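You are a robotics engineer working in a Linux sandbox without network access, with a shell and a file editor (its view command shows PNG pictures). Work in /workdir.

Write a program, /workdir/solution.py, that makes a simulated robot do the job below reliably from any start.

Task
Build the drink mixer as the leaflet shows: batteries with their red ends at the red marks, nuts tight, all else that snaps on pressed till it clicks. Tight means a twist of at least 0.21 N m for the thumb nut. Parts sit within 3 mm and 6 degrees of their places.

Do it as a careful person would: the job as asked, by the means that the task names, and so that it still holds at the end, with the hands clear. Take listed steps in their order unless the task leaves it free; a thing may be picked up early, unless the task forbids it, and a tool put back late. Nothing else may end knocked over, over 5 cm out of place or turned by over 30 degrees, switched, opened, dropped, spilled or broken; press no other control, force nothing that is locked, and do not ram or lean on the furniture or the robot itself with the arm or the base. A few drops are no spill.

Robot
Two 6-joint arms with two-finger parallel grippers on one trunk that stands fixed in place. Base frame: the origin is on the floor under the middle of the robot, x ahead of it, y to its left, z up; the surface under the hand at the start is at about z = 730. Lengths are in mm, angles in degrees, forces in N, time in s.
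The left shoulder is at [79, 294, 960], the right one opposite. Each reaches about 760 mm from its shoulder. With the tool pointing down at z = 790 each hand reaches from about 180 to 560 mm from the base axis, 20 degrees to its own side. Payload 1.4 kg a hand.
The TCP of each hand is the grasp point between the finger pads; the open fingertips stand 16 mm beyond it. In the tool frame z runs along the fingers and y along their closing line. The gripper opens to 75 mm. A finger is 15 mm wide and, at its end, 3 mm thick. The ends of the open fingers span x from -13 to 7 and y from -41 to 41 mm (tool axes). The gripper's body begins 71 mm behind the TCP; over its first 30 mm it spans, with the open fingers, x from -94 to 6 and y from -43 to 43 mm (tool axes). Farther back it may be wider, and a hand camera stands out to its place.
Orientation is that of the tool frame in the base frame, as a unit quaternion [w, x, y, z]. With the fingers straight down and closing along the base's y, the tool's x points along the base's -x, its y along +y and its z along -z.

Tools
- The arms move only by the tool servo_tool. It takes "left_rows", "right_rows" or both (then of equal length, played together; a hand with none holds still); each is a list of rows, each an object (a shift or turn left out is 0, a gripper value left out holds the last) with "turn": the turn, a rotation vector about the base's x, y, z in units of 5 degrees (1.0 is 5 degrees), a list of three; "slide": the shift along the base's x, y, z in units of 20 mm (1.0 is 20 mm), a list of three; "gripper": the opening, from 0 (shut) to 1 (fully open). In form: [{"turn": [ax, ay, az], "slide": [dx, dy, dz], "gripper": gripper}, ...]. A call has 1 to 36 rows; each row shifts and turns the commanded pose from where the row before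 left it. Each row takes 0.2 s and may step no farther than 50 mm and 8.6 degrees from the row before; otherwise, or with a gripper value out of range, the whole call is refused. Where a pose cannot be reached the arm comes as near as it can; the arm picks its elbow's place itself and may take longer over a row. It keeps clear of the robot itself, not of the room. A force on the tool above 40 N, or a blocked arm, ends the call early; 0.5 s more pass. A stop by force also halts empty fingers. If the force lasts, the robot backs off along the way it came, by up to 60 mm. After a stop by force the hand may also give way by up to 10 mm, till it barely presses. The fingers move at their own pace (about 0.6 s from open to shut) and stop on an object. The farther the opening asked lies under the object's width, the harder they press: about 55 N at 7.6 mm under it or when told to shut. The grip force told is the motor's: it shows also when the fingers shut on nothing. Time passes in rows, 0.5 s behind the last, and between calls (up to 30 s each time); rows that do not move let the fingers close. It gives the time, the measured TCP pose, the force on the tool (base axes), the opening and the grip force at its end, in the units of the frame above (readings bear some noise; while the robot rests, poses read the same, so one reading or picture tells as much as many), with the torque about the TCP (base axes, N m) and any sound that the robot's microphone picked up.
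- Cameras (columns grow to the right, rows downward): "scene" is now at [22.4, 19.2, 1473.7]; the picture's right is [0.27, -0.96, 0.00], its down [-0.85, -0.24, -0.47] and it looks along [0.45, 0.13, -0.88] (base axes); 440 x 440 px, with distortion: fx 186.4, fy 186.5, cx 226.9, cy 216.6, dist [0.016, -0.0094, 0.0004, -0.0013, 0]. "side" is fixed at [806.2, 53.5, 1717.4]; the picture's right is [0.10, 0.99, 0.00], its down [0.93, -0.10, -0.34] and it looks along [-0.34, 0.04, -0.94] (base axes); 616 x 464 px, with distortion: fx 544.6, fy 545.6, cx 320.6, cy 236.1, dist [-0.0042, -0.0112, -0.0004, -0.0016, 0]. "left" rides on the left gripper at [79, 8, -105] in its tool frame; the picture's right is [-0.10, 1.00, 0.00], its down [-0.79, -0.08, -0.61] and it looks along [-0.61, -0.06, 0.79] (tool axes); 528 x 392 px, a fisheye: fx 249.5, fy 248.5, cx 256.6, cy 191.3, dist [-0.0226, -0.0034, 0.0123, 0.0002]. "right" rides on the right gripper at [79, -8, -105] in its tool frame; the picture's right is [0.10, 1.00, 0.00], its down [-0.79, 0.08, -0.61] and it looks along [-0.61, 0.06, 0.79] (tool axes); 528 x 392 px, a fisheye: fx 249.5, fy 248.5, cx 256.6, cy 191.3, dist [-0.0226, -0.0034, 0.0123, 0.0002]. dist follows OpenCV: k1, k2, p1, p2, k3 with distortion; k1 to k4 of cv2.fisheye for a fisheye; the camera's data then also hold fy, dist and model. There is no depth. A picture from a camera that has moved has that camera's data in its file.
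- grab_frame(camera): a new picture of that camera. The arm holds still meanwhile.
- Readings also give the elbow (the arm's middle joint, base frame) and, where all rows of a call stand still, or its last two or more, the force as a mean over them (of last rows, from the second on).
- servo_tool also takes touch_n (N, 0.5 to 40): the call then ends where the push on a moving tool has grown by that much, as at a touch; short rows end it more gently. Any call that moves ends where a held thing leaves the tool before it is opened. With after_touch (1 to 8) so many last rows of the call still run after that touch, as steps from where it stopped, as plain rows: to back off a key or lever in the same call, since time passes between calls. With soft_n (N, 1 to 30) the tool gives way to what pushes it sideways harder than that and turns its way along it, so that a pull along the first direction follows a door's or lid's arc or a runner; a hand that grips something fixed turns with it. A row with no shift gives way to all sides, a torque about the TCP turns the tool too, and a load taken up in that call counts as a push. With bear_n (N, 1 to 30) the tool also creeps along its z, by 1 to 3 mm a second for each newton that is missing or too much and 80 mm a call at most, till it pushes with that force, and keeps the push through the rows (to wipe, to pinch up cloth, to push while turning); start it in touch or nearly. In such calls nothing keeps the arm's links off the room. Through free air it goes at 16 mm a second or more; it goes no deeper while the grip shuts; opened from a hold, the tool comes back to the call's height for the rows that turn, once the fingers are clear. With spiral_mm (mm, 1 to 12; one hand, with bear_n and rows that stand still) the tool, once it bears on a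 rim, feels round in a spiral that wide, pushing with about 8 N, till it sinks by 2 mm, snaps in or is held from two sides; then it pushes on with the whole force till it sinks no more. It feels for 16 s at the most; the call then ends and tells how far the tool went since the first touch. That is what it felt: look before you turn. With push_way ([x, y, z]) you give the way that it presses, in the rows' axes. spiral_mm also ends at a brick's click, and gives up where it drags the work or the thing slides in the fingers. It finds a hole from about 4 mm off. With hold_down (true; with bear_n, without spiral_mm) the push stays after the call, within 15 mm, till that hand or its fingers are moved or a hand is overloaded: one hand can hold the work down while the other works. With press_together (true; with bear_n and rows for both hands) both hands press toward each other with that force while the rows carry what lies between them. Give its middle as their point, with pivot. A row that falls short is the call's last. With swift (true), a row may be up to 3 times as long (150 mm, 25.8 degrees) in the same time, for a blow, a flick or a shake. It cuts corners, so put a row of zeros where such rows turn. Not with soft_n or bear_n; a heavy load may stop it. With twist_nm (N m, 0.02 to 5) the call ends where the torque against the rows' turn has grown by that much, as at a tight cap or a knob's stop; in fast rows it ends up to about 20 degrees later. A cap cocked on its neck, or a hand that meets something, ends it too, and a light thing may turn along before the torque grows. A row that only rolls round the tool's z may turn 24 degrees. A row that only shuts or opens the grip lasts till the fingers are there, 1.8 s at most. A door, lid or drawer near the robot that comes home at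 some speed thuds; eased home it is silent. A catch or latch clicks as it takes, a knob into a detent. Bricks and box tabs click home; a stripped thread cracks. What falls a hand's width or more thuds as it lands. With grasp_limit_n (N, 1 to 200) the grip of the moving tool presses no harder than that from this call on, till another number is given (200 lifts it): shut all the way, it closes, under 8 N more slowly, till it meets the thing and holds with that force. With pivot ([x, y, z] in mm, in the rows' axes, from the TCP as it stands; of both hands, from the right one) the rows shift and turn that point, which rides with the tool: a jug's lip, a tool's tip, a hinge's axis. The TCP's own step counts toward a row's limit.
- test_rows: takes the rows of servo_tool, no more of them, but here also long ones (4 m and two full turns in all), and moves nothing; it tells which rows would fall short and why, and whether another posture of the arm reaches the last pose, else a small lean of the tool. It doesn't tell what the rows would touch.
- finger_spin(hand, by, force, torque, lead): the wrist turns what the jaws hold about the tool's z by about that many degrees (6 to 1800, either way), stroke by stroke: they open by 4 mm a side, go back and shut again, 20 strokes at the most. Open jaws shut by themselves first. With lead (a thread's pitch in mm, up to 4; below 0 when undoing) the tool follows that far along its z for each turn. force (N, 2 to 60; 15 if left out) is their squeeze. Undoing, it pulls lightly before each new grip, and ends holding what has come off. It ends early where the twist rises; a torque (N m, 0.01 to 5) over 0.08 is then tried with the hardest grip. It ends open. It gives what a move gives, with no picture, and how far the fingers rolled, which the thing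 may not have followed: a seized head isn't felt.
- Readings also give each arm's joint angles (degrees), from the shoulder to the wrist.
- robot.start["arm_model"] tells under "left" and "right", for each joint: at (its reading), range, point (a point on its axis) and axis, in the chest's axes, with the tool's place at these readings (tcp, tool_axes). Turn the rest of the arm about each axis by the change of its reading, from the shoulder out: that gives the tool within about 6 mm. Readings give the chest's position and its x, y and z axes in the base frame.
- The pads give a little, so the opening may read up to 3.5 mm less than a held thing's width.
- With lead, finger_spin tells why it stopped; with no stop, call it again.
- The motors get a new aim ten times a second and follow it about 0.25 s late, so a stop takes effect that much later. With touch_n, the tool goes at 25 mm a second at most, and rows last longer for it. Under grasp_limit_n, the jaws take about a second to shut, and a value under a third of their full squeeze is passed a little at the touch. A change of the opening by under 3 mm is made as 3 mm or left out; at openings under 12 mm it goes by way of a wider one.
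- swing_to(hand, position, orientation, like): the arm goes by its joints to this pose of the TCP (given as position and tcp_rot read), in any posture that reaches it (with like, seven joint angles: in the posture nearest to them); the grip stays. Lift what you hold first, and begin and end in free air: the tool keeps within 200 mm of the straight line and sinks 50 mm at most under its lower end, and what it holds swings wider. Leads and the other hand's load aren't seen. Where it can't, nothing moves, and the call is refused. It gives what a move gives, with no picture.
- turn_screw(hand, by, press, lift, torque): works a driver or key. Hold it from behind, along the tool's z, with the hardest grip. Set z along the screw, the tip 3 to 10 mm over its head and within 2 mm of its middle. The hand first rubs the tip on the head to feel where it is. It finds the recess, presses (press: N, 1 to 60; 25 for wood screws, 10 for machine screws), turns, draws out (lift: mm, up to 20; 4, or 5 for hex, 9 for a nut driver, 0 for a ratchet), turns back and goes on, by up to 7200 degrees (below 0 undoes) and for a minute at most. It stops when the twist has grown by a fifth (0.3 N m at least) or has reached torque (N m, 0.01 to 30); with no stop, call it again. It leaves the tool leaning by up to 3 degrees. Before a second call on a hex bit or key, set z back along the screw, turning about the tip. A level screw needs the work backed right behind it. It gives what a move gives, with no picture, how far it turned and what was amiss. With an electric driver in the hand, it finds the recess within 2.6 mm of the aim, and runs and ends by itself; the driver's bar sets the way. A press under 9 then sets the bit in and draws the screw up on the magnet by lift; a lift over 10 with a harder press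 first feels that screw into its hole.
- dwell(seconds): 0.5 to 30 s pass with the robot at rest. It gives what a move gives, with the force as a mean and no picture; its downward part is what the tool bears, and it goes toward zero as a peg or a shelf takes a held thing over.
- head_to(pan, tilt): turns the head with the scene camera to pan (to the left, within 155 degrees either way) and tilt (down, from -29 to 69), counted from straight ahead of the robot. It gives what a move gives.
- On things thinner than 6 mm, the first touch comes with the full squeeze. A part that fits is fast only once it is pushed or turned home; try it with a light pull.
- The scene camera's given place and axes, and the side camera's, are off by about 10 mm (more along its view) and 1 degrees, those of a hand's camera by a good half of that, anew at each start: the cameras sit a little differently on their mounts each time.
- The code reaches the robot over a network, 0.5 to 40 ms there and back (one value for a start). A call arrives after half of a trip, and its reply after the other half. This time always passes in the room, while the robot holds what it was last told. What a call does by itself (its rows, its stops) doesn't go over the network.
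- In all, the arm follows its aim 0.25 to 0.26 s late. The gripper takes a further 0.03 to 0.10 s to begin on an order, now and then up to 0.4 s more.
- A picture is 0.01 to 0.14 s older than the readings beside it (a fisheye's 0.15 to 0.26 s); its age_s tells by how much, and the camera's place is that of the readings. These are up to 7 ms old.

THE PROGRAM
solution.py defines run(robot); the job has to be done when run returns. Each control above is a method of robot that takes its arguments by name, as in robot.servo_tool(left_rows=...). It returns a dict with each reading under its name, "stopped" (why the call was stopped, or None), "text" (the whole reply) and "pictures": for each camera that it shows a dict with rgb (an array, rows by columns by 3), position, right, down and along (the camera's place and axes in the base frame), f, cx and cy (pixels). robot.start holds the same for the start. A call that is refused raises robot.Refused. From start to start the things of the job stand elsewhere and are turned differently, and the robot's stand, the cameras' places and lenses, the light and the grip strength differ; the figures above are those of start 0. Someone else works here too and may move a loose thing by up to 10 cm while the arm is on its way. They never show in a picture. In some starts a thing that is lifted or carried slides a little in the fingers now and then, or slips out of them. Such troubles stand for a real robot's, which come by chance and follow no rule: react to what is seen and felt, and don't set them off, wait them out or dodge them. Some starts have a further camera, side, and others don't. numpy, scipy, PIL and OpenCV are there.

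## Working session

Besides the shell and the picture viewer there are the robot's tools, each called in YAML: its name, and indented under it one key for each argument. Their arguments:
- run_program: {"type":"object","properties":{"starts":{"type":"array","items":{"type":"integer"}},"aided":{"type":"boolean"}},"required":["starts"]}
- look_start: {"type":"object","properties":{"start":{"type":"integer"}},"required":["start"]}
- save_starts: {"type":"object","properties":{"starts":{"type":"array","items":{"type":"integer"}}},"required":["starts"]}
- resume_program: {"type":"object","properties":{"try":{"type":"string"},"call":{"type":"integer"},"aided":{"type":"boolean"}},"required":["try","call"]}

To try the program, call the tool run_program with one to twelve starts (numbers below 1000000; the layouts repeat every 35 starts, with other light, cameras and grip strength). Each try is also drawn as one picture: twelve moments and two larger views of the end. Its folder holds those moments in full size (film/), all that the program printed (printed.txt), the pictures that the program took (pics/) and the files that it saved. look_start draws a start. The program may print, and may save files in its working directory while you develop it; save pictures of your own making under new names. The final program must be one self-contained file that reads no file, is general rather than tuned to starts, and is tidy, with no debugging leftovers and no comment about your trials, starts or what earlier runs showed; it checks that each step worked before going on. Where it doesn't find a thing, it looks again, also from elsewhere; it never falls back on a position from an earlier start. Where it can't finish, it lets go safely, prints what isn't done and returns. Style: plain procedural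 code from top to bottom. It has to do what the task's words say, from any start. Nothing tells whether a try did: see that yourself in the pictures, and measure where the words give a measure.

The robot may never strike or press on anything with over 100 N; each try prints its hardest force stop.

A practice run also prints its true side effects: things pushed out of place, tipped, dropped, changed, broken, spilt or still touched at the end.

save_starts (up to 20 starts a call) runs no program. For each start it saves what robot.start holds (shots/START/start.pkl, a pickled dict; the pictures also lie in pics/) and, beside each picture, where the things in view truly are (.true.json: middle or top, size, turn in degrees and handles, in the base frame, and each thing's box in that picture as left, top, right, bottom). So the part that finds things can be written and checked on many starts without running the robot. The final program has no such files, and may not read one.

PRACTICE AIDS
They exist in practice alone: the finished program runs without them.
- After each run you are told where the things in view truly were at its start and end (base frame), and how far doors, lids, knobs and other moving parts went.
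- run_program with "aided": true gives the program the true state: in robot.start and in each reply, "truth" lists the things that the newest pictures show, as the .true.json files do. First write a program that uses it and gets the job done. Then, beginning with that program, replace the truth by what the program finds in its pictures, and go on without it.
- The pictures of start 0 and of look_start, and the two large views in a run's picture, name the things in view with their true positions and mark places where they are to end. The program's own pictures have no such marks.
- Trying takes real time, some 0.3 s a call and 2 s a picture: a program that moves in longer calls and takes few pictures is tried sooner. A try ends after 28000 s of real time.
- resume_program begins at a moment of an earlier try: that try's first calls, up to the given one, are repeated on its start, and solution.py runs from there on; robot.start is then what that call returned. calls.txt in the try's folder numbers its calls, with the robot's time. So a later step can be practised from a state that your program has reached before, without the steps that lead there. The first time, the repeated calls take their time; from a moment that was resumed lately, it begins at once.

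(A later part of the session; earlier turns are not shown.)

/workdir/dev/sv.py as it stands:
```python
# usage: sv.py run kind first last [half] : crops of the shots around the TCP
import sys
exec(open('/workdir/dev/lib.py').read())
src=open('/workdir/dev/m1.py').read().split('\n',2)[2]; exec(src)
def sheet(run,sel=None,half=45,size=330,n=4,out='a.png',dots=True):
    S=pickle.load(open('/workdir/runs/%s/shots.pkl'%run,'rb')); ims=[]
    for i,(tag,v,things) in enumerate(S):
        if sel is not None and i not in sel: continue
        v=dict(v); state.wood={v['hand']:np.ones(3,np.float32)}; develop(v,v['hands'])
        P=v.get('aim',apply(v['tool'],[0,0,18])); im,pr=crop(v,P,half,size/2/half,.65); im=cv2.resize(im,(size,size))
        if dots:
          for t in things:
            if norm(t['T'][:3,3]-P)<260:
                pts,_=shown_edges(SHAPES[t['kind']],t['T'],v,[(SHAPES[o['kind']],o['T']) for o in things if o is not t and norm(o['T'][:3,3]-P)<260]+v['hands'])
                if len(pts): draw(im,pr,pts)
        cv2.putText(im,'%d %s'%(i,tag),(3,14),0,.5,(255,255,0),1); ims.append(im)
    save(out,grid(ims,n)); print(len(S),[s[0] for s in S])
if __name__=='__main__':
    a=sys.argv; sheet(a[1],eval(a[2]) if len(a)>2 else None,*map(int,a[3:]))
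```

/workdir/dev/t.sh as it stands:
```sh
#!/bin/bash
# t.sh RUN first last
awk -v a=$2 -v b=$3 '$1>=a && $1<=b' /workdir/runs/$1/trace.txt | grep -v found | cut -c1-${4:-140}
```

```bash
cd /workdir && grep -n "TROUBLE\|RAKE\|MOVE\|JOB\|BASE" runs/047_start391/trace.txt | cut -c1-150; echo; grep -n "TROUBLE\|RAKE\|MOVE\|JOB\|BASE" runs/047_start330/trace.txt | cut -c1-150; echo; grep -n "TROUBLE\|RAKE\|MOVE\|JOB\|BASE" runs/047_start332/trace.txt | cut -c1-150
```

```text
16:54 BASE [ 539.6 -123.5] -94 strain 104 cost 102 (array([ 399.6, -123.5]), -93)
17:54 MOVE battery [358.3 -84.8] to [265. -70.] ('right', 15) tilt 0 ease 37
27:88 MOVE ring [ 412.7 -120.5] to [300.  70.] ('right', 4) tilt 0 ease 38
37:128 MOVE battery [ 413.2 -214.6] to [ 300. -315.] ('right', 15) tilt 0 ease 38
47:165 MOVE ring [429.3 -25. ] to [440. 175.] ('left', 4) tilt 0 ease 38
64:234 JOB battery [267.7 -66.2] [-86.  42.] ('right', 15) tilt 0 0 0 merit 44
67:243 TROUBLE the battery is not where it was @ fit_next pick grasp refit
83:299 JOB battery [ 298.8 -314.8] [-86.  42.] ('right', 16) tilt 10 0 0 merit 42
101:350 JOB battery [ 214.9 -108.5] [-86. -42.] ('right', 15) tilt 0 0 0 merit 35
121:408 MOVE battery [259.6  13.1] to [265.   0.] ('left', 14) tilt 10 ease 38
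131:443 JOB battery [266.1  -0.3] [-86.  14.] ('left', 6) tilt 22 0 0 merit 44
151:513 MOVE dish [613.6 177.9] to [265.   0.] ('left', 4) tilt 28 ease 36
161:551 RAKE battery [700.7 169.3] left tilt 52 [-37.9 -12.7   0. ] ease 29
166:571 RAKE battery [673.7 169.3] left tilt 45 [-39.1   8.3   0. ] ease 36
171:591 RAKE battery [645.7 177.9] left tilt 45 [-39.2   8.2   0. ] ease 31
176:609 MOVE beaker [595.   66.5] to [ 230. -105.] ('left', 8) tilt 35 ease 38
186:642 RAKE battery [621.6 188.8] left tilt 52 [-39.2   7.8   0. ] ease 56
188:647 TROUBLE the battery is not where it was @ fit_next move_away rake refit
204:701 RAKE battery [620.5 187. ] left tilt 52 [-39.2   7.9   0. ] ease 59
206:706 TROUBLE the battery is not where it was @ fit_next move_away rake refit
222:759 RAKE battery [620.6 186.9] left tilt 52 [-39.2   7.9   0. ] ease 59
224:764 TROUBLE the battery is not where it was @ fit_next move_away rake refit
240:817 RAKE battery [620.5 187. ] left tilt 52 [-39.2   7.9   0. ] ease 59
245:837 MOVE battery [586.3 199.8] to [370.  70.] ('left', 20) tilt 48 ease 31
255:877 MOVE battery [371.   71.9] to [370.  70.] ('left', 15) tilt 0 ease 39
265:907 JOB battery [372.8  69. ] [-86. -14.] ('left', 6) tilt 22 0 0 merit 44
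285:978 JOB knob [521.  183.5] [-26. -50.] ('left', 4) tilt 0 315 300 merit 49
307:1074 JOB cover [320.1 158.3] [-86.   0.] ('left', 5) tilt 10 180 0 merit 57
328:1129 MOVE whisk [ 282.7 -213.8] to [230. 105.] ('right', 4) tilt 0 ease 42
338:1165 JOB dish [267.6  -2.6] [50.  0.] ('left', 6) tilt 42 315 30 merit 34
345:1183 TROUBLE the dish slipped out of the fingers @ fit_next pick back_out follow steer servo

16:54 BASE [458.6  73.8] -91 strain 14 cost 14 False
18:54 JOB battery [301.6 400. ] [-86.  14.] ('left', 6) tilt 22 0 0 merit 44
20:58 TROUBLE the battery is not where it was @ fit_next pick grasp refit
36:111 MOVE battery [308.8 220.6] to [300. 175.] ('left', 38) tilt 0 ease 39
46:144 JOB battery [301.6 174.2] [-86.  42.] ('left', 15) tilt 0 0 0 merit 44
64:185 MOVE battery [265.1 305.2] to [300. 175.] ('left', 26) tilt 0 ease 37
74:220 JOB battery [302.4 174.4] [-86. -42.] ('left', 15) tilt 0 0 0 merit 42
91:266 MOVE battery [551.1 310.1] to [335. 175.] ('left', 26) tilt 0 ease 32
99:308 JOB battery [333.  174.3] [-86.  14.] ('left', 7) tilt 32 0 0 merit 39
117:351 TROUBLE the battery cannot be reached @ fit_next move_away
133:406 TROUBLE the battery cannot be reached @ fit_next move_away
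149:458 TROUBLE the battery cannot be reached @ fit_next move_away
165:510 TROUBLE the battery cannot be reached @ fit_next move_away

16:54 BASE [511.7 -70.3] -86 strain 71 cost 76 (array([491.7, -70.3]), -85)
24:76 JOB battery [ 383.7 -128.4] [-86.  14.] ('left', 6) tilt 22 0 0 merit 44
42:125 JOB battery [273.8   0.1] [-86. -14.] ('left', 6) tilt 22 0 0 merit 44
60:166 MOVE battery [347.8 -54.3] to [335. -70.] ('right', 4) tilt 0 ease 39
70:203 JOB battery [334.3 -70.7] [-86. -42.] ('right', 16) tilt 10 0 0 merit 43
88:241 MOVE battery [608.7 161.2] to [335.  70.] ('left', 18) tilt 32 ease 34
98:287 JOB battery [337.6  65.1] [-86.  42.] ('left', 7) tilt 32 0 0 merit 35
116:333 JOB knob [355.6 164.5] [-26. -50.] ('left', 3) tilt 10 255 300 merit 54
142:452 JOB cover [471.3 240.8] [-86.   0.] ('left', 6) tilt 20 180 0 merit 56
164:525 JOB dish [642.4 241.8] [50.  0.] ('left', 7) tilt 48 45 45 merit 42
183:602 MOVE beaker [796.8 192.8] to [300. 105.] ('left', 15) tilt 75 ease 29
186:621 TROUBLE the hand is held back @ fit_next relocate pick grasp settle
203:680 MOVE beaker [795.9 191.4] to [300. 105.] ('left', 15) tilt 75 ease 29
206:691 TROUBLE the beaker is not where it was @ fit_next relocate pick grasp refit
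222:746 MOVE beaker [796.  191.3] to [300. 105.] ('left', 15) tilt 75 ease 28
225:757 TROUBLE the beaker is not where it was @ fit_next relocate pick grasp refit
241:812 MOVE beaker [795.5 191.4] to [300. 105.] ('left', 15) tilt 75 ease 28
244:824 TROUBLE the beaker is not where it was @ fit_next relocate pick grasp refit
260:879 MOVE beaker [795.5 191.6] to [265. -35.] ('left', 16) tilt 80 ease 21
264:892 TROUBLE the beaker is not where it was @ fit_next relocate pick grasp refit
```

```bash
cd /workdir && cat src/70_looking.py src/75_handling.py
```

```text
# ---------------------------------------------------------------- keeping track of the parts

FIRM = ("sleeve", "bridge", "motor")
TUBES = ("sleeve", "beaker")


def the_base():
    return state.things[0]


def mounted(*kinds):
    return [thing for thing in state.things if "seat" in thing and (thing["kind"] in kinds or not kinds)]


def loose(*kinds):
    return [thing for thing in state.things if "seat" not in thing and thing["kind"] in (kinds or LEAFLET)]


def free_seats(kind):
    return [seat for seat in LEAFLET[kind].seats if not any(norm(part["seat"][:2, 3] - seat[:2, 3]) < 9 for part in mounted(kind))]


def put_base(T):
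    the_base()["T"] = T
    for part in mounted():
        part["T"] = T @ part["seat"]


def take_stock(views):
    """Finds the base and all parts that are not yet on it, and maps the rest of the room."""
    fitted, known = mounted(), []
    add_depth(views, [])
    for kind, count in COUNTS.items():
        wanted = count - len(mounted(kind))
        seats = [known[0]["T"] @ seat for seat in free_seats(kind)] if kind in state.handled and known else []
        found = search(kind, views, known, wanted, [thing["T"] for thing in loose(kind)], seats) if wanted else []
        trace("found", kind, *["%.2f@%d,%d,%d" % (t["score"], *t["T"][:3, 3]) for t in found[:wanted + 1]])  #D
        found = [thing for thing in found[:wanted] if thing["score"] > (0.15 if kind == "base" else 0.28)]
        if kind == "base":
            if not found:
                raise Trouble("the base is not to be seen")
            for part in fitted:
                part["T"] = found[0]["T"] @ part["seat"]
            found += fitted + loose("peg")
        known += found
        add_depth(views, found)
    state.things = known
    state.clutter, state.bare = map_clutter(views)


def look_around():
    """New pictures of the whole table, from above all that has been built."""
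    views, maps = [], room()
    for hand in SIDE:
        work_with(hand, 75)
        for x, y, z, heading, tilt, roll in SURVEY:
            try:
                travel(hand, mirrored(hand, x, y, z + 35, heading, tilt + 6, roll), maps)
            except Trouble:
                continue
            views.append(dict(picture(hand), clear=state.clear[hand]))
    return views


def look(hand):
    """A close picture; what the hand holds hides part of it."""
    view = picture(hand)
    if state.held:
        state.held["T"] = view["tool"] @ inv(state.held["G"])
        view["hands"].append((SHAPES[state.held["kind"]], state.held["T"]))
    return view


def moved(piece, by):
    if "planes" in piece:
        return hull(piece["corners"] + by)
    return dict(piece, low=piece["low"] + by[2], high=piece["high"] + by[2], at=piece["at"] + by * [1, 1, 0])


def likeliest(fits, bonus=0.08):
    """The best of some fits; the first, made from where the thing should be, has a head start."""
    return max(fits, key=lambda result: result[1] + bonus * (result is fits[0]))


def refit_base(view, radius=10):
    """Fits the base, with the parts that sit on it without play, to a close picture."""
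    T, firm = the_base()["T"], mounted(*FIRM)
    shape = SHAPES["base"] + [moved(piece, part["seat"][:3, 3]) for part in firm for piece in SHAPES[part["kind"]]]
    others = shapes_near(all_but(the_base(), state.held, *firm), T[:3, 3])
    slid = slide_onto(shape, yawed(yaw_of(T), [*T[:2, 3], TABLE]), [view], radius, others)
    T, match = likeliest([fit(shape, start, [view], [3, 3, 1.5, 0.6, 0.6, 2], others, spans=coarse + SPANS)
                          for start, coarse in ((T, ()), (slid, ()), (slid, (8, 6)))], 0.03)
    trace("  base", *gap(the_base()["T"], T), "m %.2f" % match)  #D
    if match < 0.27:
        raise Trouble("the base is not where it was")
    put_base(T)


def refit(thing, views, radius=7):
    """Fits a loose part to close pictures, unless something hides most of it; the last picture has to show that it is still there."""
    kind, T = thing["kind"], thing["T"]
    if kind == "base":
        return refit_base(views[-1])
    others, view = shapes_near(all_but(thing), T[:3, 3]), views[-1]
    if len(shown_edges(SHAPES[kind], T, view, others)[0]) < 0.55 * len(shown_edges(SHAPES[kind], T, view, [])[0]):
        return
    if len(views) == 1:
        T = slide_onto(SHAPES[kind], T, views, radius, others)
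    middle = pose(apply(T, MIDDLES[kind]))
    T = fit(SHAPES[kind], T, views, leeway(kind), others, middle)[0]
    match, colour = fit(SHAPES[kind], T, [view], leeway(kind), others, middle, SPANS[-2:])[1], paint_match(kind, T, [view], others)
    trace("  fit", kind, *gap(thing["T"], T), "m %.2f c %.2f v %d" % (match, colour, len(views)))  #D
    doubts = sum(failed == kind for failed, _ in state.failed[:-1])
    needed = (0.3 if kind == "beaker" else 0.42) - 0.06 * doubts
    if (match < 0.14 and colour < 0.4) or (len(views) == 1 and match + min(colour, 0.3) < needed):
        raise Trouble(f"the {kind} is not where it was")
    thing["T"] = T


def is_holding(hand):
    width = state.held["grip"]["width"]
    return max(width - 3.5, 0.6) < state.width[hand] < width + 3.5


def check_hold(hand, lifted=True):
    """Takes a picture and corrects where the part sits in the fingers: they push it level as they shut; later it may slide down or swing."""
    thing = state.held
    if not is_holding(hand):
        raise Trouble(f"the {thing['kind']} is not in the fingers")
    view = look(hand)
    closing = view["tool"][:3, 1]
    frame = yawed(np.degrees(np.arctan2(-closing[0], closing[1])), apply(view["tool"], thing["grip"]["pinch"]))
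    spread = [0.3, 0.7, 1.5, 0.7, 0.5 if thing["kind"] in TUBES else 3, 0.7] if lifted else [1, 1, 0.3, 0.7, 1, 1]
    others = shapes_near(all_but(thing), frame[:3, 3])
    shape, views = SHAPES[thing["kind"]], [dict(view, hands=view["hands"][:2])]
    fits = [fit(shape, raised(thing["T"], -drop), views, spread, others, frame) for drop in ((0, 4, 8, 12) if lifted else (0,))]
    for swing in (-9, 9) if lifted and thing["kind"] in TUBES else ():
        T, match = fit(shape, frame @ pose(R=rot([0, swing, 0])) @ inv(frame) @ thing["T"], views, spread[:4] + [3, 0.7], others, frame)
        fits.append((T, match - 0.1))
    T, match = likeliest(fits)
    trace("  in hand", *gap(inv(frame) @ thing["T"], inv(frame) @ T), "m", *["%.2f" % f[1] for f in fits])  #D
    if match > 0.15:
        thing["T"], thing["G"] = T, inv(T) @ view["tool"]
    return view


def sits_at(thing, seat, view):
    """Whether a picture shows the part in its seat, or beside a shallow one; its pose is set to what is seen."""
    refit_base(view)
    kind, T = thing["kind"], the_base()["T"] @ seat
    others = shapes_near(all_but(thing), T[:3, 3])
    frame = pose(apply(T, MIDDLES[kind]))
    starts = [T] + [slide_onto(SHAPES[kind], T, [view], 8, others)] * (LEAFLET[kind].entry < 19)
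    fits = [fit(SHAPES[kind], start, [view], [2, 2, 0.7, 1, 1, 2], others, frame) for start in starts]
    thing["T"], match = likeliest(fits, 0.15)
    shift, turn = gap(inv(the_base()["T"]) @ T, inv(the_base()["T"]) @ thing["T"])
    trace("  SITS", kind, shift, turn, "m", *["%.2f" % f[1] for f in fits], "c %.2f" % paint_match(kind, thing["T"], [view], others))  #D
    return match > {"sleeve": 0.31, "beaker": 0.24}.get(kind, 0.15) and norm(shift) < 3.5
# ---------------------------------------------------------------- handling the parts

PECKS = [(0, 0), (-2.3, 0), (2.3, 0), (-1.2, 2), (-1.2, -2), (1.2, 2), (1.2, -2), (0, 0), (-4.5, 0), (4.5, 0),
         (0, 3.8), (0, -3.8), (-3.5, 2), (-3.5, -2), (3.5, 2), (3.5, -2), (-2.3, 4), (2.3, -4), (2.3, 4), (-2.3, -4)]
LENGTHWISE_PECKS = [(0, 0), (-1.7, 0), (1.7, 0), (-3.4, 0), (3.4, 0), (0, 0), (-5, 0), (5, 0)]
SHALLOW, WHISK_NECK = 9, 9.5
NUT_SEAT, NUT_PITCH, NUT_TORQUE = 159, 1.25, 0.42


def grasp(hand, thing, n, turn):
    """Brings the fingers round a thing, looking on the way, and shuts them."""
    kind, grip = thing["kind"], HOLDS[thing["kind"]][n]
    thing["T"] = thing["T"] @ yawed(turn)
    lift = lift_at(kind, thing["T"])
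    state.handled.add(kind)
    work_with(hand, grip["width"] + ROOM_TO_OPEN)
    travel(hand, raised(thing["T"] @ grip["G"], lift))
    views = [look(hand)]
    refit(thing, views, 7 if reach(hand, thing["T"][:3, 3]) < 640 else 12)
    settle(hand, raised(thing["T"] @ grip["G"], lift - 3), 2.5)
    for up, within in ((20, 1.5), (0, 0.8)):
        follow(hand, [raised(thing["T"] @ grip["G"], up + 2)], 12)
        settle(hand, raised(thing["T"] @ grip["G"], up), within)
        views.append(look(hand))
        refit(thing, views)
    settle(hand, thing["T"] @ grip["G"], 1.2)
    jaws(hand, 0)
    off = inv(tool(hand)) @ thing["T"] @ grip["G"]
    thing.update(grip=grip, snags=0, G=grip["G"] @ inv(pose(off[:3, 3] * [1, 0, 1], rot(rotvec(off) * [0, 1, 0]))))
    state.held = thing
    trace("  shut", kind, off[:3, 3], rotvec(off), "w", state.width[hand])  #D
    if not is_holding(hand):
        release(hand, ROOM_TO_OPEN)
        raise Trouble(f"the fingers missed the {kind}")


def pick(hand, thing, n, turn):
    grasp(hand, thing, n, turn)
    if thing["kind"] == "sleeve" and abs(thing["T"][2, 3] - TABLE - 8) < 4 and tilt_of(thing["T"]) < 10:
        state.things.append({"kind": "peg", "T": pose([*thing["T"][:2, 3], TABLE])})
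    check_hold(hand, lifted=False)
    back_out(hand)
    check_hold(hand)


def release(hand, spare):
    relax(hand)
    thing, state.held = state.held, None
    thing["T"] = tool(hand) @ inv(thing["G"])
    jaws(hand, max(thing["grip"]["width"], state.width[hand]) + spare)


def set_down(hand, T):
    """Sets the held part down on the table at this pose."""
    thing = state.held
    travel(hand, raised(T @ thing["G"], lift_at(thing["kind"], T)))
    check_hold(hand)
    follow(hand, [raised(T @ thing["G"], 9)], 10)
    settle(hand, raised(T @ thing["G"], 6), 1.2)
    lower(hand, raised(T @ thing["G"], -4), most=5)
    release(hand, ROOM_TO_OPEN)
    thing["T"] = shifted(T, (thing["T"][:3, 3] - T[:3, 3]) * [1, 1, 0])
    back_out(hand)
    refit(thing, [look(hand)])


def rake(hand, thing, T, pull):
    """Sets the shut fingertips on a part, or into it, at this pose, and draws it along."""
    offset = T[:3, 3] - thing["T"][:3, 3]
    state.handled.add(thing["kind"])
    work_with(hand, 0)
    travel(hand, raised(T, 30))
    refit(thing, [look(hand)], 14)
    T = pose([*(thing["T"][:3, 3] + offset)[:2], T[2, 3]], T[:3, :3])
    settle(hand, raised(T, 12), 1.5)
    if lower(hand, T, most=18) > 13:
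        raise Trouble("the fingertips land too high")
    press(hand, 4, apply(tool(hand), [0, 0, 16]))
    start = tool(hand)
    for _ in range(3):
        left = (pull - gap(start, tool(hand))[0]) * [1, 1, 0]
        if left @ unit(pull) < 8 or not servo(hand, rows_along(pose(), [pose(left * min(1, 45 / norm(left)))], 6) + [{}]):
            break
    thing["T"] = drawn(thing, gap(start, tool(hand))[0] * [1, 1, 0])
    trace("  raked", *gap(start, tool(hand)), state.reply[hand + "_wrist_force"])  #D
    back_out(hand)
    refit(thing, [look(hand)], 16)


def drawn(thing, pull):
    """Where a part ends when the fingertips on it move so far: one that lies on its side rolls half as far."""
    across = np.cross(UP, thing["T"][:3, 2])
    return shifted(thing["T"], pull - across * (across @ pull) / 2)


def drag_base(hand, n):
    """Takes the base by its battery box and slides it to its goal."""
    base = the_base()
    grasp(hand, base, n, 0)
    goal = base["goal"] @ base["G"]
    goal[2, 3] = tool(hand)[2, 3]
    steer(hand, [goal], 8)
    for _ in range(3):
        shift, turn = gap(tool(hand), goal)
        servo(hand, rows_along(pose(), [pose(shift.clip(-15, 15) * [1, 1, 0], rot(turn.clip(-5, 5) * [0, 0, 1]))], 8) + [{}])
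    release(hand, ROOM_TO_OPEN)
    box = apply(tool(hand), base["grip"]["pinch"])
    flat = yawed(yaw_of(base["T"]), [0, 0, TABLE])
    put_base(shifted(flat, (box - apply(flat @ inv(base["T"]), box)) * [1, 1, 0]))
    back_out(hand)
    refit_base(look(hand), 20)


def over(seat, up, aside=(0, 0, 0)):
    """The tool's pose that has the held part so far above its seat."""
    return shifted(the_base()["T"] @ seat @ state.held["G"], UP * up + aside)


def touch(hand, seat, entry, offset):
    """Lets the part down on its guide, off the middle along and across the fingers. Gives the height above the seat that it comes to."""
    closing = tool(hand)[:3, 1] * [1, 1, 0]
    aside = offset[0] * np.cross(closing, UP) + offset[1] * closing
    relax(hand)
    steer(hand, [over(seat, entry + 7, (tool(hand)[:3, 3] - over(seat, 0)[:3, 3]) * [1, 1, 0])])
    settle(hand, over(seat, entry + 5, aside), 1.0)
    height = entry - 7 + lower(hand, over(seat, entry - 7, aside))
    trace("  touch", offset, "%.1f" % (height - entry), part_at(hand, seat))  #D
    if not is_holding(hand):
        raise Trouble(f"the {state.held['kind']} was knocked out of the fingers")
    return height


def enter(hand, seat, entry):
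    """Tries spot after spot till the part sinks past its guide's rim; the beaker, which each miss swings in the fingers, gets only a few."""
    pecks = {"battery": LENGTHWISE_PECKS, "beaker": PECKS[:5]}.get(state.held["kind"], PECKS)
    return any(touch(hand, seat, entry, offset) < entry - (4.5 if entry > 6 else 2.2) for offset in pecks)


def sink(hand, seat, height):
    """Lowers the part along its guide. Gives how far above this height it stays."""
    return lower(hand, over(seat, height, (tool(hand)[:3, 3] - over(seat, 0)[:3, 3]) * [1, 1, 0]))


def press_home(hand, at, snaps):
    """Presses down through this point, harder and harder, till a snap is heard."""
    point = apply(inv(tool(hand)), at)
    for newtons in (9, 13, 17, 21, 25, 29):
        if state.snaps > snaps or not press(hand, newtons, apply(tool(hand), point)):
            break
        trace("  press", newtons, tool(hand)[:3, 3], state.reply[hand + "_wrist_force"])  #D
    relax(hand)
    return state.snaps > snaps


def fingertips_at(point, R):
    """The tool's pose, with these axes, at which the shut fingers' lowest part is at this point."""
    tips = np.vstack([TIP, TIP * [1, -1, 1]]) @ R.T
    return pose(point - tips[tips[:, 2] < tips[:, 2].min() + 1].mean(0), R)


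def push_home(hand, thing):
    """Presses a part that lies in its seat with the shut fingertips. Tells whether it snapped."""
    top = np.r_[apply(thing["T"], MIDDLES[thing["kind"]])[:2], apply(thing["T"], SKINS[thing["kind"]])[:, 2].max()]
    T, snaps = fingertips_at(top, tool(hand)[:3, :3]), state.snaps
    jaws(hand, 0)
    settle(hand, raised(T, 7), 1.0)
    lower(hand, raised(T, -4))
    press_home(hand, top, snaps)
    follow(hand, [raised(T, 25)], 8)
    return state.snaps > snaps


def is_beside_post(hand, seat):
    """Whether the held sleeve has gone down next to its post, not round it."""
    refit_base(look(hand))
    trace("  beside?", part_at(hand, seat))  #D
    return norm(gap(tool(hand), over(seat, 0))[0][:2]) > 7


def insert(hand, seat):
    """Takes the held part from above its seat all the way in; the height of a shallow guide's rim is felt first.
    Tells whether it got there; it may still have to snap."""
    kind, snaps = state.held["kind"], state.snaps
    how = LEAFLET[kind]
    travel(hand, over(seat, how.entry + HOVER))
    refit_base(check_hold(hand))
    follow(hand, [over(seat, how.entry + 10)], 10)
    settle(hand, over(seat, how.entry + 8), 1.2)
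    refit_base(check_hold(hand))
    if how.entry < SHALLOW and kind != "beaker":
        seat = raised(seat, max(touch(hand, seat, how.entry, (6, 0)) - how.entry, 0 if how.entry > 6 else -2))
    if not enter(hand, seat, how.entry):
        return False
    if kind == "whisk" and (sink(hand, seat, WHISK_NECK + 5) > 3 or not enter(hand, seat, WHISK_NECK)):
        return False
    height = sink(hand, seat, -5) - 5
    trace("  down %.1f" % height, part_at(hand, seat))  #D
    if kind == "sleeve" and is_beside_post(hand, seat):
        return False
    middle = apply(tool(hand) @ inv(state.held["G"]), MIDDLES[kind])
    if how.snaps:
        return height < 11 and (press_home(hand, middle, snaps) or height < 6)
    if height > 3.5:
        press(hand, 9, middle)
        trace("  pushed", part_at(hand, seat))  #D
        relax(hand)
        height = sink(hand, seat, -5) - 5
    if kind == "beaker" and height < 4.5:
        relax(hand)
        settle(hand, over(seat, height + 2), 0.6)
        trace("  centred", part_at(hand, seat))  #D
    return height < 4.5 + how.entry / 45


def centre(hand, thing, seat):
    """Shifts a part that has play in its seat till it is seen to stand in the middle."""
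    kind, grip, aside = thing["kind"], thing["grip"], np.zeros(3)
    for tried in range(4):
        sits_at(thing, seat, look(hand))
        home = the_base()["T"] @ seat
        off = (apply(thing["T"], MIDDLES[kind]) - apply(home, MIDDLES[kind])) * [1, 1, 0]
        trace("  centre", off)  #D
        if not 1.3 + 0.3 * tried < norm(off) < 7:
            break
        aside -= 0.7 * off * (tried > 0)
        follow(hand, [shifted(home @ grip["G"], off + 4 * UP)], 8)
        settle(hand, shifted(home @ grip["G"], off), 0.7)
        jaws(hand, 0)
        thing["G"], state.held = grip["G"], thing
        settle(hand, shifted(tool(hand), aside - off + 2 * UP), 0.5)
        release(hand, LEAFLET[kind].spare)
        follow(hand, [raised(tool(hand), 30)], 8)


def mount(hand, thing, seat, turn):
    """Seats the held part, lets go and looks whether it sits."""
    snaps = state.snaps
    if not any(insert(hand, seat @ yawed(turn)) for _ in range(2)):
        raise Trouble(f"the {thing['kind']} does not go in")
    release(hand, LEAFLET[thing["kind"]].spare)
    follow(hand, [raised(tool(hand), 30)], 8)
    finish(hand, thing, seat, turn, state.snaps > snaps)


def finish(hand, thing, seat, turn, snapped):
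    """Looks whether a part sits; one that has yet to snap is pressed home first."""
    if thing["kind"] == "beaker":
        centre(hand, thing, seat @ yawed(turn))
    thing["checked"] = True
    sits = sits_at(thing, seat, look(hand))
    if LEAFLET[thing["kind"]].snaps and not snapped:
        snapped = push_home(hand, thing)
        sits = sits_at(thing, seat, look(hand)) and (snapped or state.snaps > sum(LEAFLET[part["kind"]].snaps for part in mounted()))
    if sits:
        thing.update(seat=seat, T=the_base()["T"] @ seat)


def widest_stroke(nut):
    """The hand, the hold and the first and last angle of the best clockwise stroke on a nut: long, upright and with a bent elbow."""
    maps, strokes = room(nut), []
    for hand, grip in itertools.product(SIDE, HOLDS["nut"]):
        poses = [nut["T"] @ yawed(turn) @ grip["G"] for turn in ANY_TURN]
        free = [min(joint_slack(hand, joints(hand, raised(T, up))) for up in (-8, 0)) > 7 and ease(hand, T, 37, maps, 20, True) >= 0 for T in poses]
        bends = [min(elbow_bend(hand, joints(hand, T)), 52) for T in poses]
        for first, steps in itertools.product(range(len(poses)), range(2, 13)):
            passed = range(first - steps, first + 1)
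            if all(free[k] for k in passed):
                score = 15 * steps - 2 * grip["tilt"] + 5 * min(bends[k] for k in passed) + 20 * (hand == state.hand)
                strokes.append((score, hand, grip, 15 * first, 15 * (first - steps)))
    if not strokes:
        raise Trouble("no room to turn the nut")
    return max(strokes, key=lambda stroke: stroke[0])[1:]


def twist(hand, T, degrees, **options):
    """Commands a further clockwise turn about this pose's axis."""
    steps = np.linspace(0, degrees, math.ceil(degrees / 5) + 1)[1:]
    path = [as_read(hand, T @ yawed(-step) @ inv(T) @ tool(hand)) for step in steps]
    return servo(hand, rows_along(state.read[hand], path, 20), **options)


def pull_tight(hand, T, room_left):
    """Turns on by small steps, as far as there is room, till the nut bears the torque."""
    torques = [0]
    for _ in range(int(min(room_left, 45) / 3)):
        if not twist(hand, T, 3) or not servo(hand, [{}, {}]):
            break
        torques.append(state.reply[hand + "_torque"][2])
        if min(torques[-2:]) > NUT_TORQUE - 0.05 and np.mean(torques[-2:]) > NUT_TORQUE:
            trace("  tight", np.array(torques) * 100)  #D
            return True
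    trace("  not tight", np.array(torques) * 100)  #D
    return False


def tighten(nut):
    """Screws a nut down stroke by stroke till it is tight."""
    hand, grip, first, last = widest_stroke(nut)
    trace("TIGHTEN", hand, grip["tilt"], first, last)  #D
    work_with(hand, 37)
    travel(hand, raised(nut["T"] @ yawed(first) @ grip["G"], 20))
    free = True
    for stroke in range(int(4000 / (first - last))):
        if stroke % 4 == 0 or not free:
            refit_base(look(hand))
        T = nut["T"]
        settle(hand, T @ yawed(first) @ grip["G"], 1.0)
        jaws(hand, 0)
        if abs(state.width[hand] - grip["width"]) > 3:
            jaws(hand, 37)
            del nut["seat"]
            raise Trouble("the nut is off its post")
        start = tool(hand)
        free = servo(hand, [row([0, 0, -3])]) and twist(hand, T, first - last, twist_nm=0.2)
        turned = (yaw_of(start @ inv(tool(hand))) + 30) % 360 - 30
        trace("  stroke", stroke, "%.0f" % turned, (inv(T) @ tool(hand) @ inv(grip["G"]))[:3, 3], nut["seat"][2, 3], state.reply[hand + "_torque"])  #D
        nut["tight"] = not free and pull_tight(hand, T, first - last - turned + 5)
        relax(hand)
        jaws(hand, 37)
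        nut["seat"] = raised(nut["seat"], max(-NUT_PITCH * turned / 360, NUT_SEAT - nut["seat"][2, 3]))
        put_base(the_base()["T"])
        if nut["tight"]:
            return
        now = first - (yaw_of(start @ inv(tool(hand))) + 30) % 360 + 30
        follow(hand, [nut["T"] @ yawed(turn) @ grip["G"] for turn in [*np.arange(now, first, 7), first]], 25)
    raise Trouble("the nut does not get tight")
```

```bash
cd /workdir && dev/t.sh 047_start332 600 900 170; dev/t.sh 047_start391 640 770 170; sed -n 18,36p runs/047_start330/trace.txt | cut -c1-150;  sed -n 116,122p runs/047_start330/trace.txt | cut -c1-150
```

```text
602   base [-0.3 -0.6  0.7] [-0.   0.2  0.1] m 0.57
602   SITS dish [0.7 1.4 1.2] [ 0.6 -0.4 -0. ] m 0.44 0.40 c 0.09
602 CK 796s cpu 139s
602 MOVE beaker [796.8 192.8] to [300. 105.] ('left', 15) tilt 75 ease 29
610   fit beaker [13.1 -9.1 -0.5] [ 0.2 -0.1 -0.4] m 0.47 c 0.00 v 1
621   held back [14.2 -2.8 43.9] [-1.1 -6.2 -0.1] [4.9, -0.5, -4.0]
621 TROUBLE the hand is held back @ fit_next relocate pick grasp settle
628    ! left hand out of reach, approached as far as the arm can: row 5 (row 5: the arm is stretched; short by 10.0 mm and 0.0 degrees)
680 CK 916s cpu 176s
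680 MOVE beaker [795.9 191.4] to [300. 105.] ('left', 15) tilt 75 ease 29
685   fit beaker [11.7 -7.5 -0.7] [ 0.2 -0.2 -0.5] m 0.49 c 0.00 v 1
691   fit beaker [-0.5  0.5  0. ] [ 0.1 -0.1 -0.4] m 0.08 c 0.00 v 2
691 TROUBLE the beaker is not where it was @ fit_next relocate pick grasp refit
746 CK 1051s cpu 215s
746 MOVE beaker [796.  191.3] to [300. 105.] ('left', 15) tilt 75 ease 28
751   fit beaker [10.2 -7.4 -0.3] [ 0.2 -0.1 -0.7] m 0.50 c 0.00 v 1
757   fit beaker [-1.2  1.  -0.1] [ 0.1 -0.1 -0.5] m 0.09 c -0.02 v 2
757 TROUBLE the beaker is not where it was @ fit_next relocate pick grasp refit
812 CK 1178s cpu 269s
812 MOVE beaker [795.5 191.4] to [300. 105.] ('left', 15) tilt 75 ease 28
817   fit beaker [10.8 -6.9 -0.4] [ 0.2 -0.2 -0.8] m 0.49 c 0.00 v 1
824   fit beaker [-0.4  0.5 -0. ] [ 0.1 -0.1 -0.6] m 0.11 c -0.07 v 2
824 TROUBLE the beaker is not where it was @ fit_next relocate pick grasp refit
879 CK 1293s cpu 324s
879 MOVE beaker [795.5 191.6] to [265. -35.] ('left', 16) tilt 80 ease 21
884   fit beaker [ 6.3  0.5 -0.3] [ 0.1 -0.  -0.3] m 0.44 c 0.00 v 1
889   fit beaker [0.1 0.  0. ] [ 0.1 -0.  -0.3] m 0.16 c -0.15 v 2
892   fit beaker [0.1 0.1 0. ] [ 0.1 -0.  -0.5] m 0.13 c 0.03 v 3
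892 TROUBLE the beaker is not where it was @ fit_next relocate pick grasp refit
892 END 1336s cpu 353s
642   fit beaker [0.6 2.4 0.9] [ 0.3  0.  -0. ] m 0.38 c 0.87 v 1
642 CK 873s cpu 174s
642 RAKE battery [621.6 188.8] left tilt 52 [-39.2   7.8   0. ] ease 56
647   fit battery [ 0.2 13.3 -0.4] [-0.1  0.  -0.4] m 0.29 c 0.00 v 1
647 TROUBLE the battery is not where it was @ fit_next move_away rake refit
701 CK 944s cpu 191s
701 RAKE battery [620.5 187. ] left tilt 52 [-39.2   7.9   0. ] ease 59
706   fit battery [-5.6 10.5  0.1] [ 0.1 -0.  -1.3] m 0.23 c -0.07 v 1
706 TROUBLE the battery is not where it was @ fit_next move_away rake refit
759 CK 1031s cpu 211s
759 RAKE battery [620.6 186.9] left tilt 52 [-39.2   7.9   0. ] ease 59
764   fit battery [-5.9 10.3  0.2] [ 0.  -0.  -1.5] m 0.25 c -0.08 v 1
764 TROUBLE the battery is not where it was @ fit_next move_away rake refit
54 JOB battery [301.6 400. ] [-86.  14.] ('left', 6) tilt 22 0 0 merit 44
58   fit battery [ 2.3 -2.   0.1] [-0.   0.  -2.7] m 0.14 c 0.00 v 1
58 TROUBLE the battery is not where it was @ fit_next pick grasp refit
111 found base 0.61@458,73,730
111 found tray 0.62@433,269,730
111 found cover 0.69@437,341,731
111 found bridge 0.74@244,58,729
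111 found beaker 0.60@546,381,731
111 found sleeve 0.57@426,-245,738 0.55@476,-245,738
111 found cap 0.51@588,-156,730
111 found motor 0.56@312,-90,729
111 found dish 0.64@742,355,731
111 found whisk 0.62@679,-218,731
111 found battery 0.75@551,310,737 0.67@308,220,737 0.67@265,305,736 0.62@231,445,736 0.49@263,457,737
111 found nut 0.63@382,-119,730 0.60@240,-258,730
111 found knob 0.56@440,-109,729
111 found ring 0.70@358,-183,730 0.68@534,-120,730
111 CK 435s cpu 86s
111 MOVE battery [308.8 220.6] to [300. 175.] ('left', 38) tilt 0 ease 39
351 CK 596s cpu 105s
351 TROUBLE the battery cannot be reached @ fit_next move_away
406 found base 0.59@458,73,730
406 found tray 0.61@433,269,730
406 found cover 0.69@437,342,731
406 found bridge 0.76@244,58,728
406 found beaker 0.60@546,381,731
```

```bash
cd /workdir && cat dev/pk.py; ls runs/047_start332/looks | tr '\n' ' ' | tail -c 200; echo; ls runs/047_start391/looks | tr '\n' ' '
```

```text
# usage: pk.py RUNPREFIX half size ncol start:call ... : one look each
exec(open('/workdir/dev/lk.py').read().split("if __name__")[0])
a=sys.argv; ims=[]
for x in a[5:]:
    s,n=x.split(':'); run='%s_start%s'%(a[1],s); load_state(run)
    for l in looks(run,int(n),int(n)):
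        im=tile(*l,int(a[2]),int(a[3])); cv2.putText(im,'s'+s,(60,14),0,.5,(255,255,0),1); ims.append(im)
save('a.png',grid(ims,int(a[4])))
l 0474.pkl 0477.pkl 0480.pkl 0525.pkl 0529.pkl 0533.pkl 0539.pkl 0541.pkl 0544.pkl 0548.pkl 0553.pkl 0602.pkl 0610.pkl 0685.pkl 0691.pkl 0751.pkl 0757.pkl 0817.pkl 0824.pkl 0884.pkl 0889.pkl 0892.pkl 
0058.pkl 0062.pkl 0069.pkl 0073.pkl 0075.pkl 0078.pkl 0088.pkl 0092.pkl 0096.pkl 0103.pkl 0106.pkl 0108.pkl 0112.pkl 0128.pkl 0132.pkl 0136.pkl 0143.pkl 0145.pkl 0147.pkl 0150.pkl 0165.pkl 0173.pkl 0177.pkl 0181.pkl 0183.pkl 0185.pkl 0190.pkl 0204.pkl 0210.pkl 0214.pkl 0224.pkl 0234.pkl 0239.pkl 0243.pkl 0303.pkl 0311.pkl 0314.pkl 0318.pkl 0320.pkl 0324.pkl 0327.pkl 0350.pkl 0357.pkl 0362.pkl 0366.pkl 0368.pkl 0370.pkl 0373.pkl 0376.pkl 0408.pkl 0415.pkl 0419.pkl 0423.pkl 0425.pkl 0427.pkl 0430.pkl 0443.pkl 0447.pkl 0451.pkl 0457.pkl 0459.pkl 0461.pkl 0465.pkl 0468.pkl 0513.pkl 0519.pkl 0524.pkl 0531.pkl 0533.pkl 0536.pkl 0541.pkl 0551.pkl 0558.pkl 0571.pkl 0576.pkl 0591.pkl 0595.pkl 0609.pkl 0616.pkl 0620.pkl 0623.pkl 0625.pkl 0627.pkl 0631.pkl 0642.pkl 0647.pkl 0706.pkl 0764.pkl 0822.pkl 0837.pkl 0842.pkl 0847.pkl 0856.pkl 0859.pkl 0861.pkl 0866.pkl 0877.pkl 0881.pkl 0886.pkl 0889.pkl 0891.pkl 0893.pkl 0896.pkl 0907.pkl 0911.pkl 0916.pkl 0921.pkl 0923.pkl 0925.pkl 0929.pkl 0932.pkl 0978.pkl 0984.pkl 0992.pkl 1000.pkl 1006.pkl 1010.pkl 1013.pkl 1017.pkl 1074.pkl 1079.pkl 1084.pkl 1091.pkl 1093.pkl 1096.pkl 1099.pkl 1102.pkl 1129.pkl 1134.pkl 1138.pkl 1144.pkl 1146.pkl 1148.pkl 1151.pkl 1165.pkl 1171.pkl 1177.pkl 1180.pkl 1182.pkl 
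```

```bash
cd /workdir && python dev/pk.py 047 130 330 4 332:610 332:685 332:691 332:757 332:884 332:892 391:239 391:243 391:647 391:706 391:764 391:822 && cat dev/lk.py
```

```text
# usage: lk.py RUN first last [half size ncol] : crops of the looks between these call numbers
exec(open('/workdir/dev/sv.py').read().split("def sheet")[0])
def load_state(run,n=9999):
    f=[f for f in sorted(glob.glob('/workdir/runs/%s/ck/[0-9]*.pkl'%run)) if int(f[-8:-4])<=n][-1]; vars(state).update(pickle.load(open(f,'rb'))); return int(f[-8:-4])
def looks(run,a,b):
    for f in sorted(glob.glob('/workdir/runs/%s/looks/*.pkl'%run)):
        if a<=int(f[-8:-4])<=b:
            n,v,things=pickle.load(open(f,'rb')); yield n,develop(v,v['hands']),things
def tile(n,v,things,half=45,size=330,dots=True):
    P=apply(v['tool'],[0,0,18]); im,pr=crop(v,P,half,size/2/half,.65); im=cv2.resize(im,(size,size))
    for t in things:
        if dots and norm(t['T'][:3,3]-P)<260:
            pts,_=shown_edges(SHAPES[t['kind']],t['T'],v,[(SHAPES[o['kind']],o['T']) for o in things if o is not t and norm(o['T'][:3,3]-P)<260]+v['hands'][:2])
            if len(pts): draw(im,pr,pts)
    cv2.putText(im,str(n),(3,14),0,.5,(255,255,0),1); return im
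trace=print
if __name__=='__main__':
    a=sys.argv; run=a[1]; load_state(run); x=list(map(int,a[4:]))+[45,330,4][len(a)-4:]
    save('a.png',grid([tile(*l,x[0],x[1]) for l in looks(run,int(a[2]),int(a[3]))][:16],x[2]))
```

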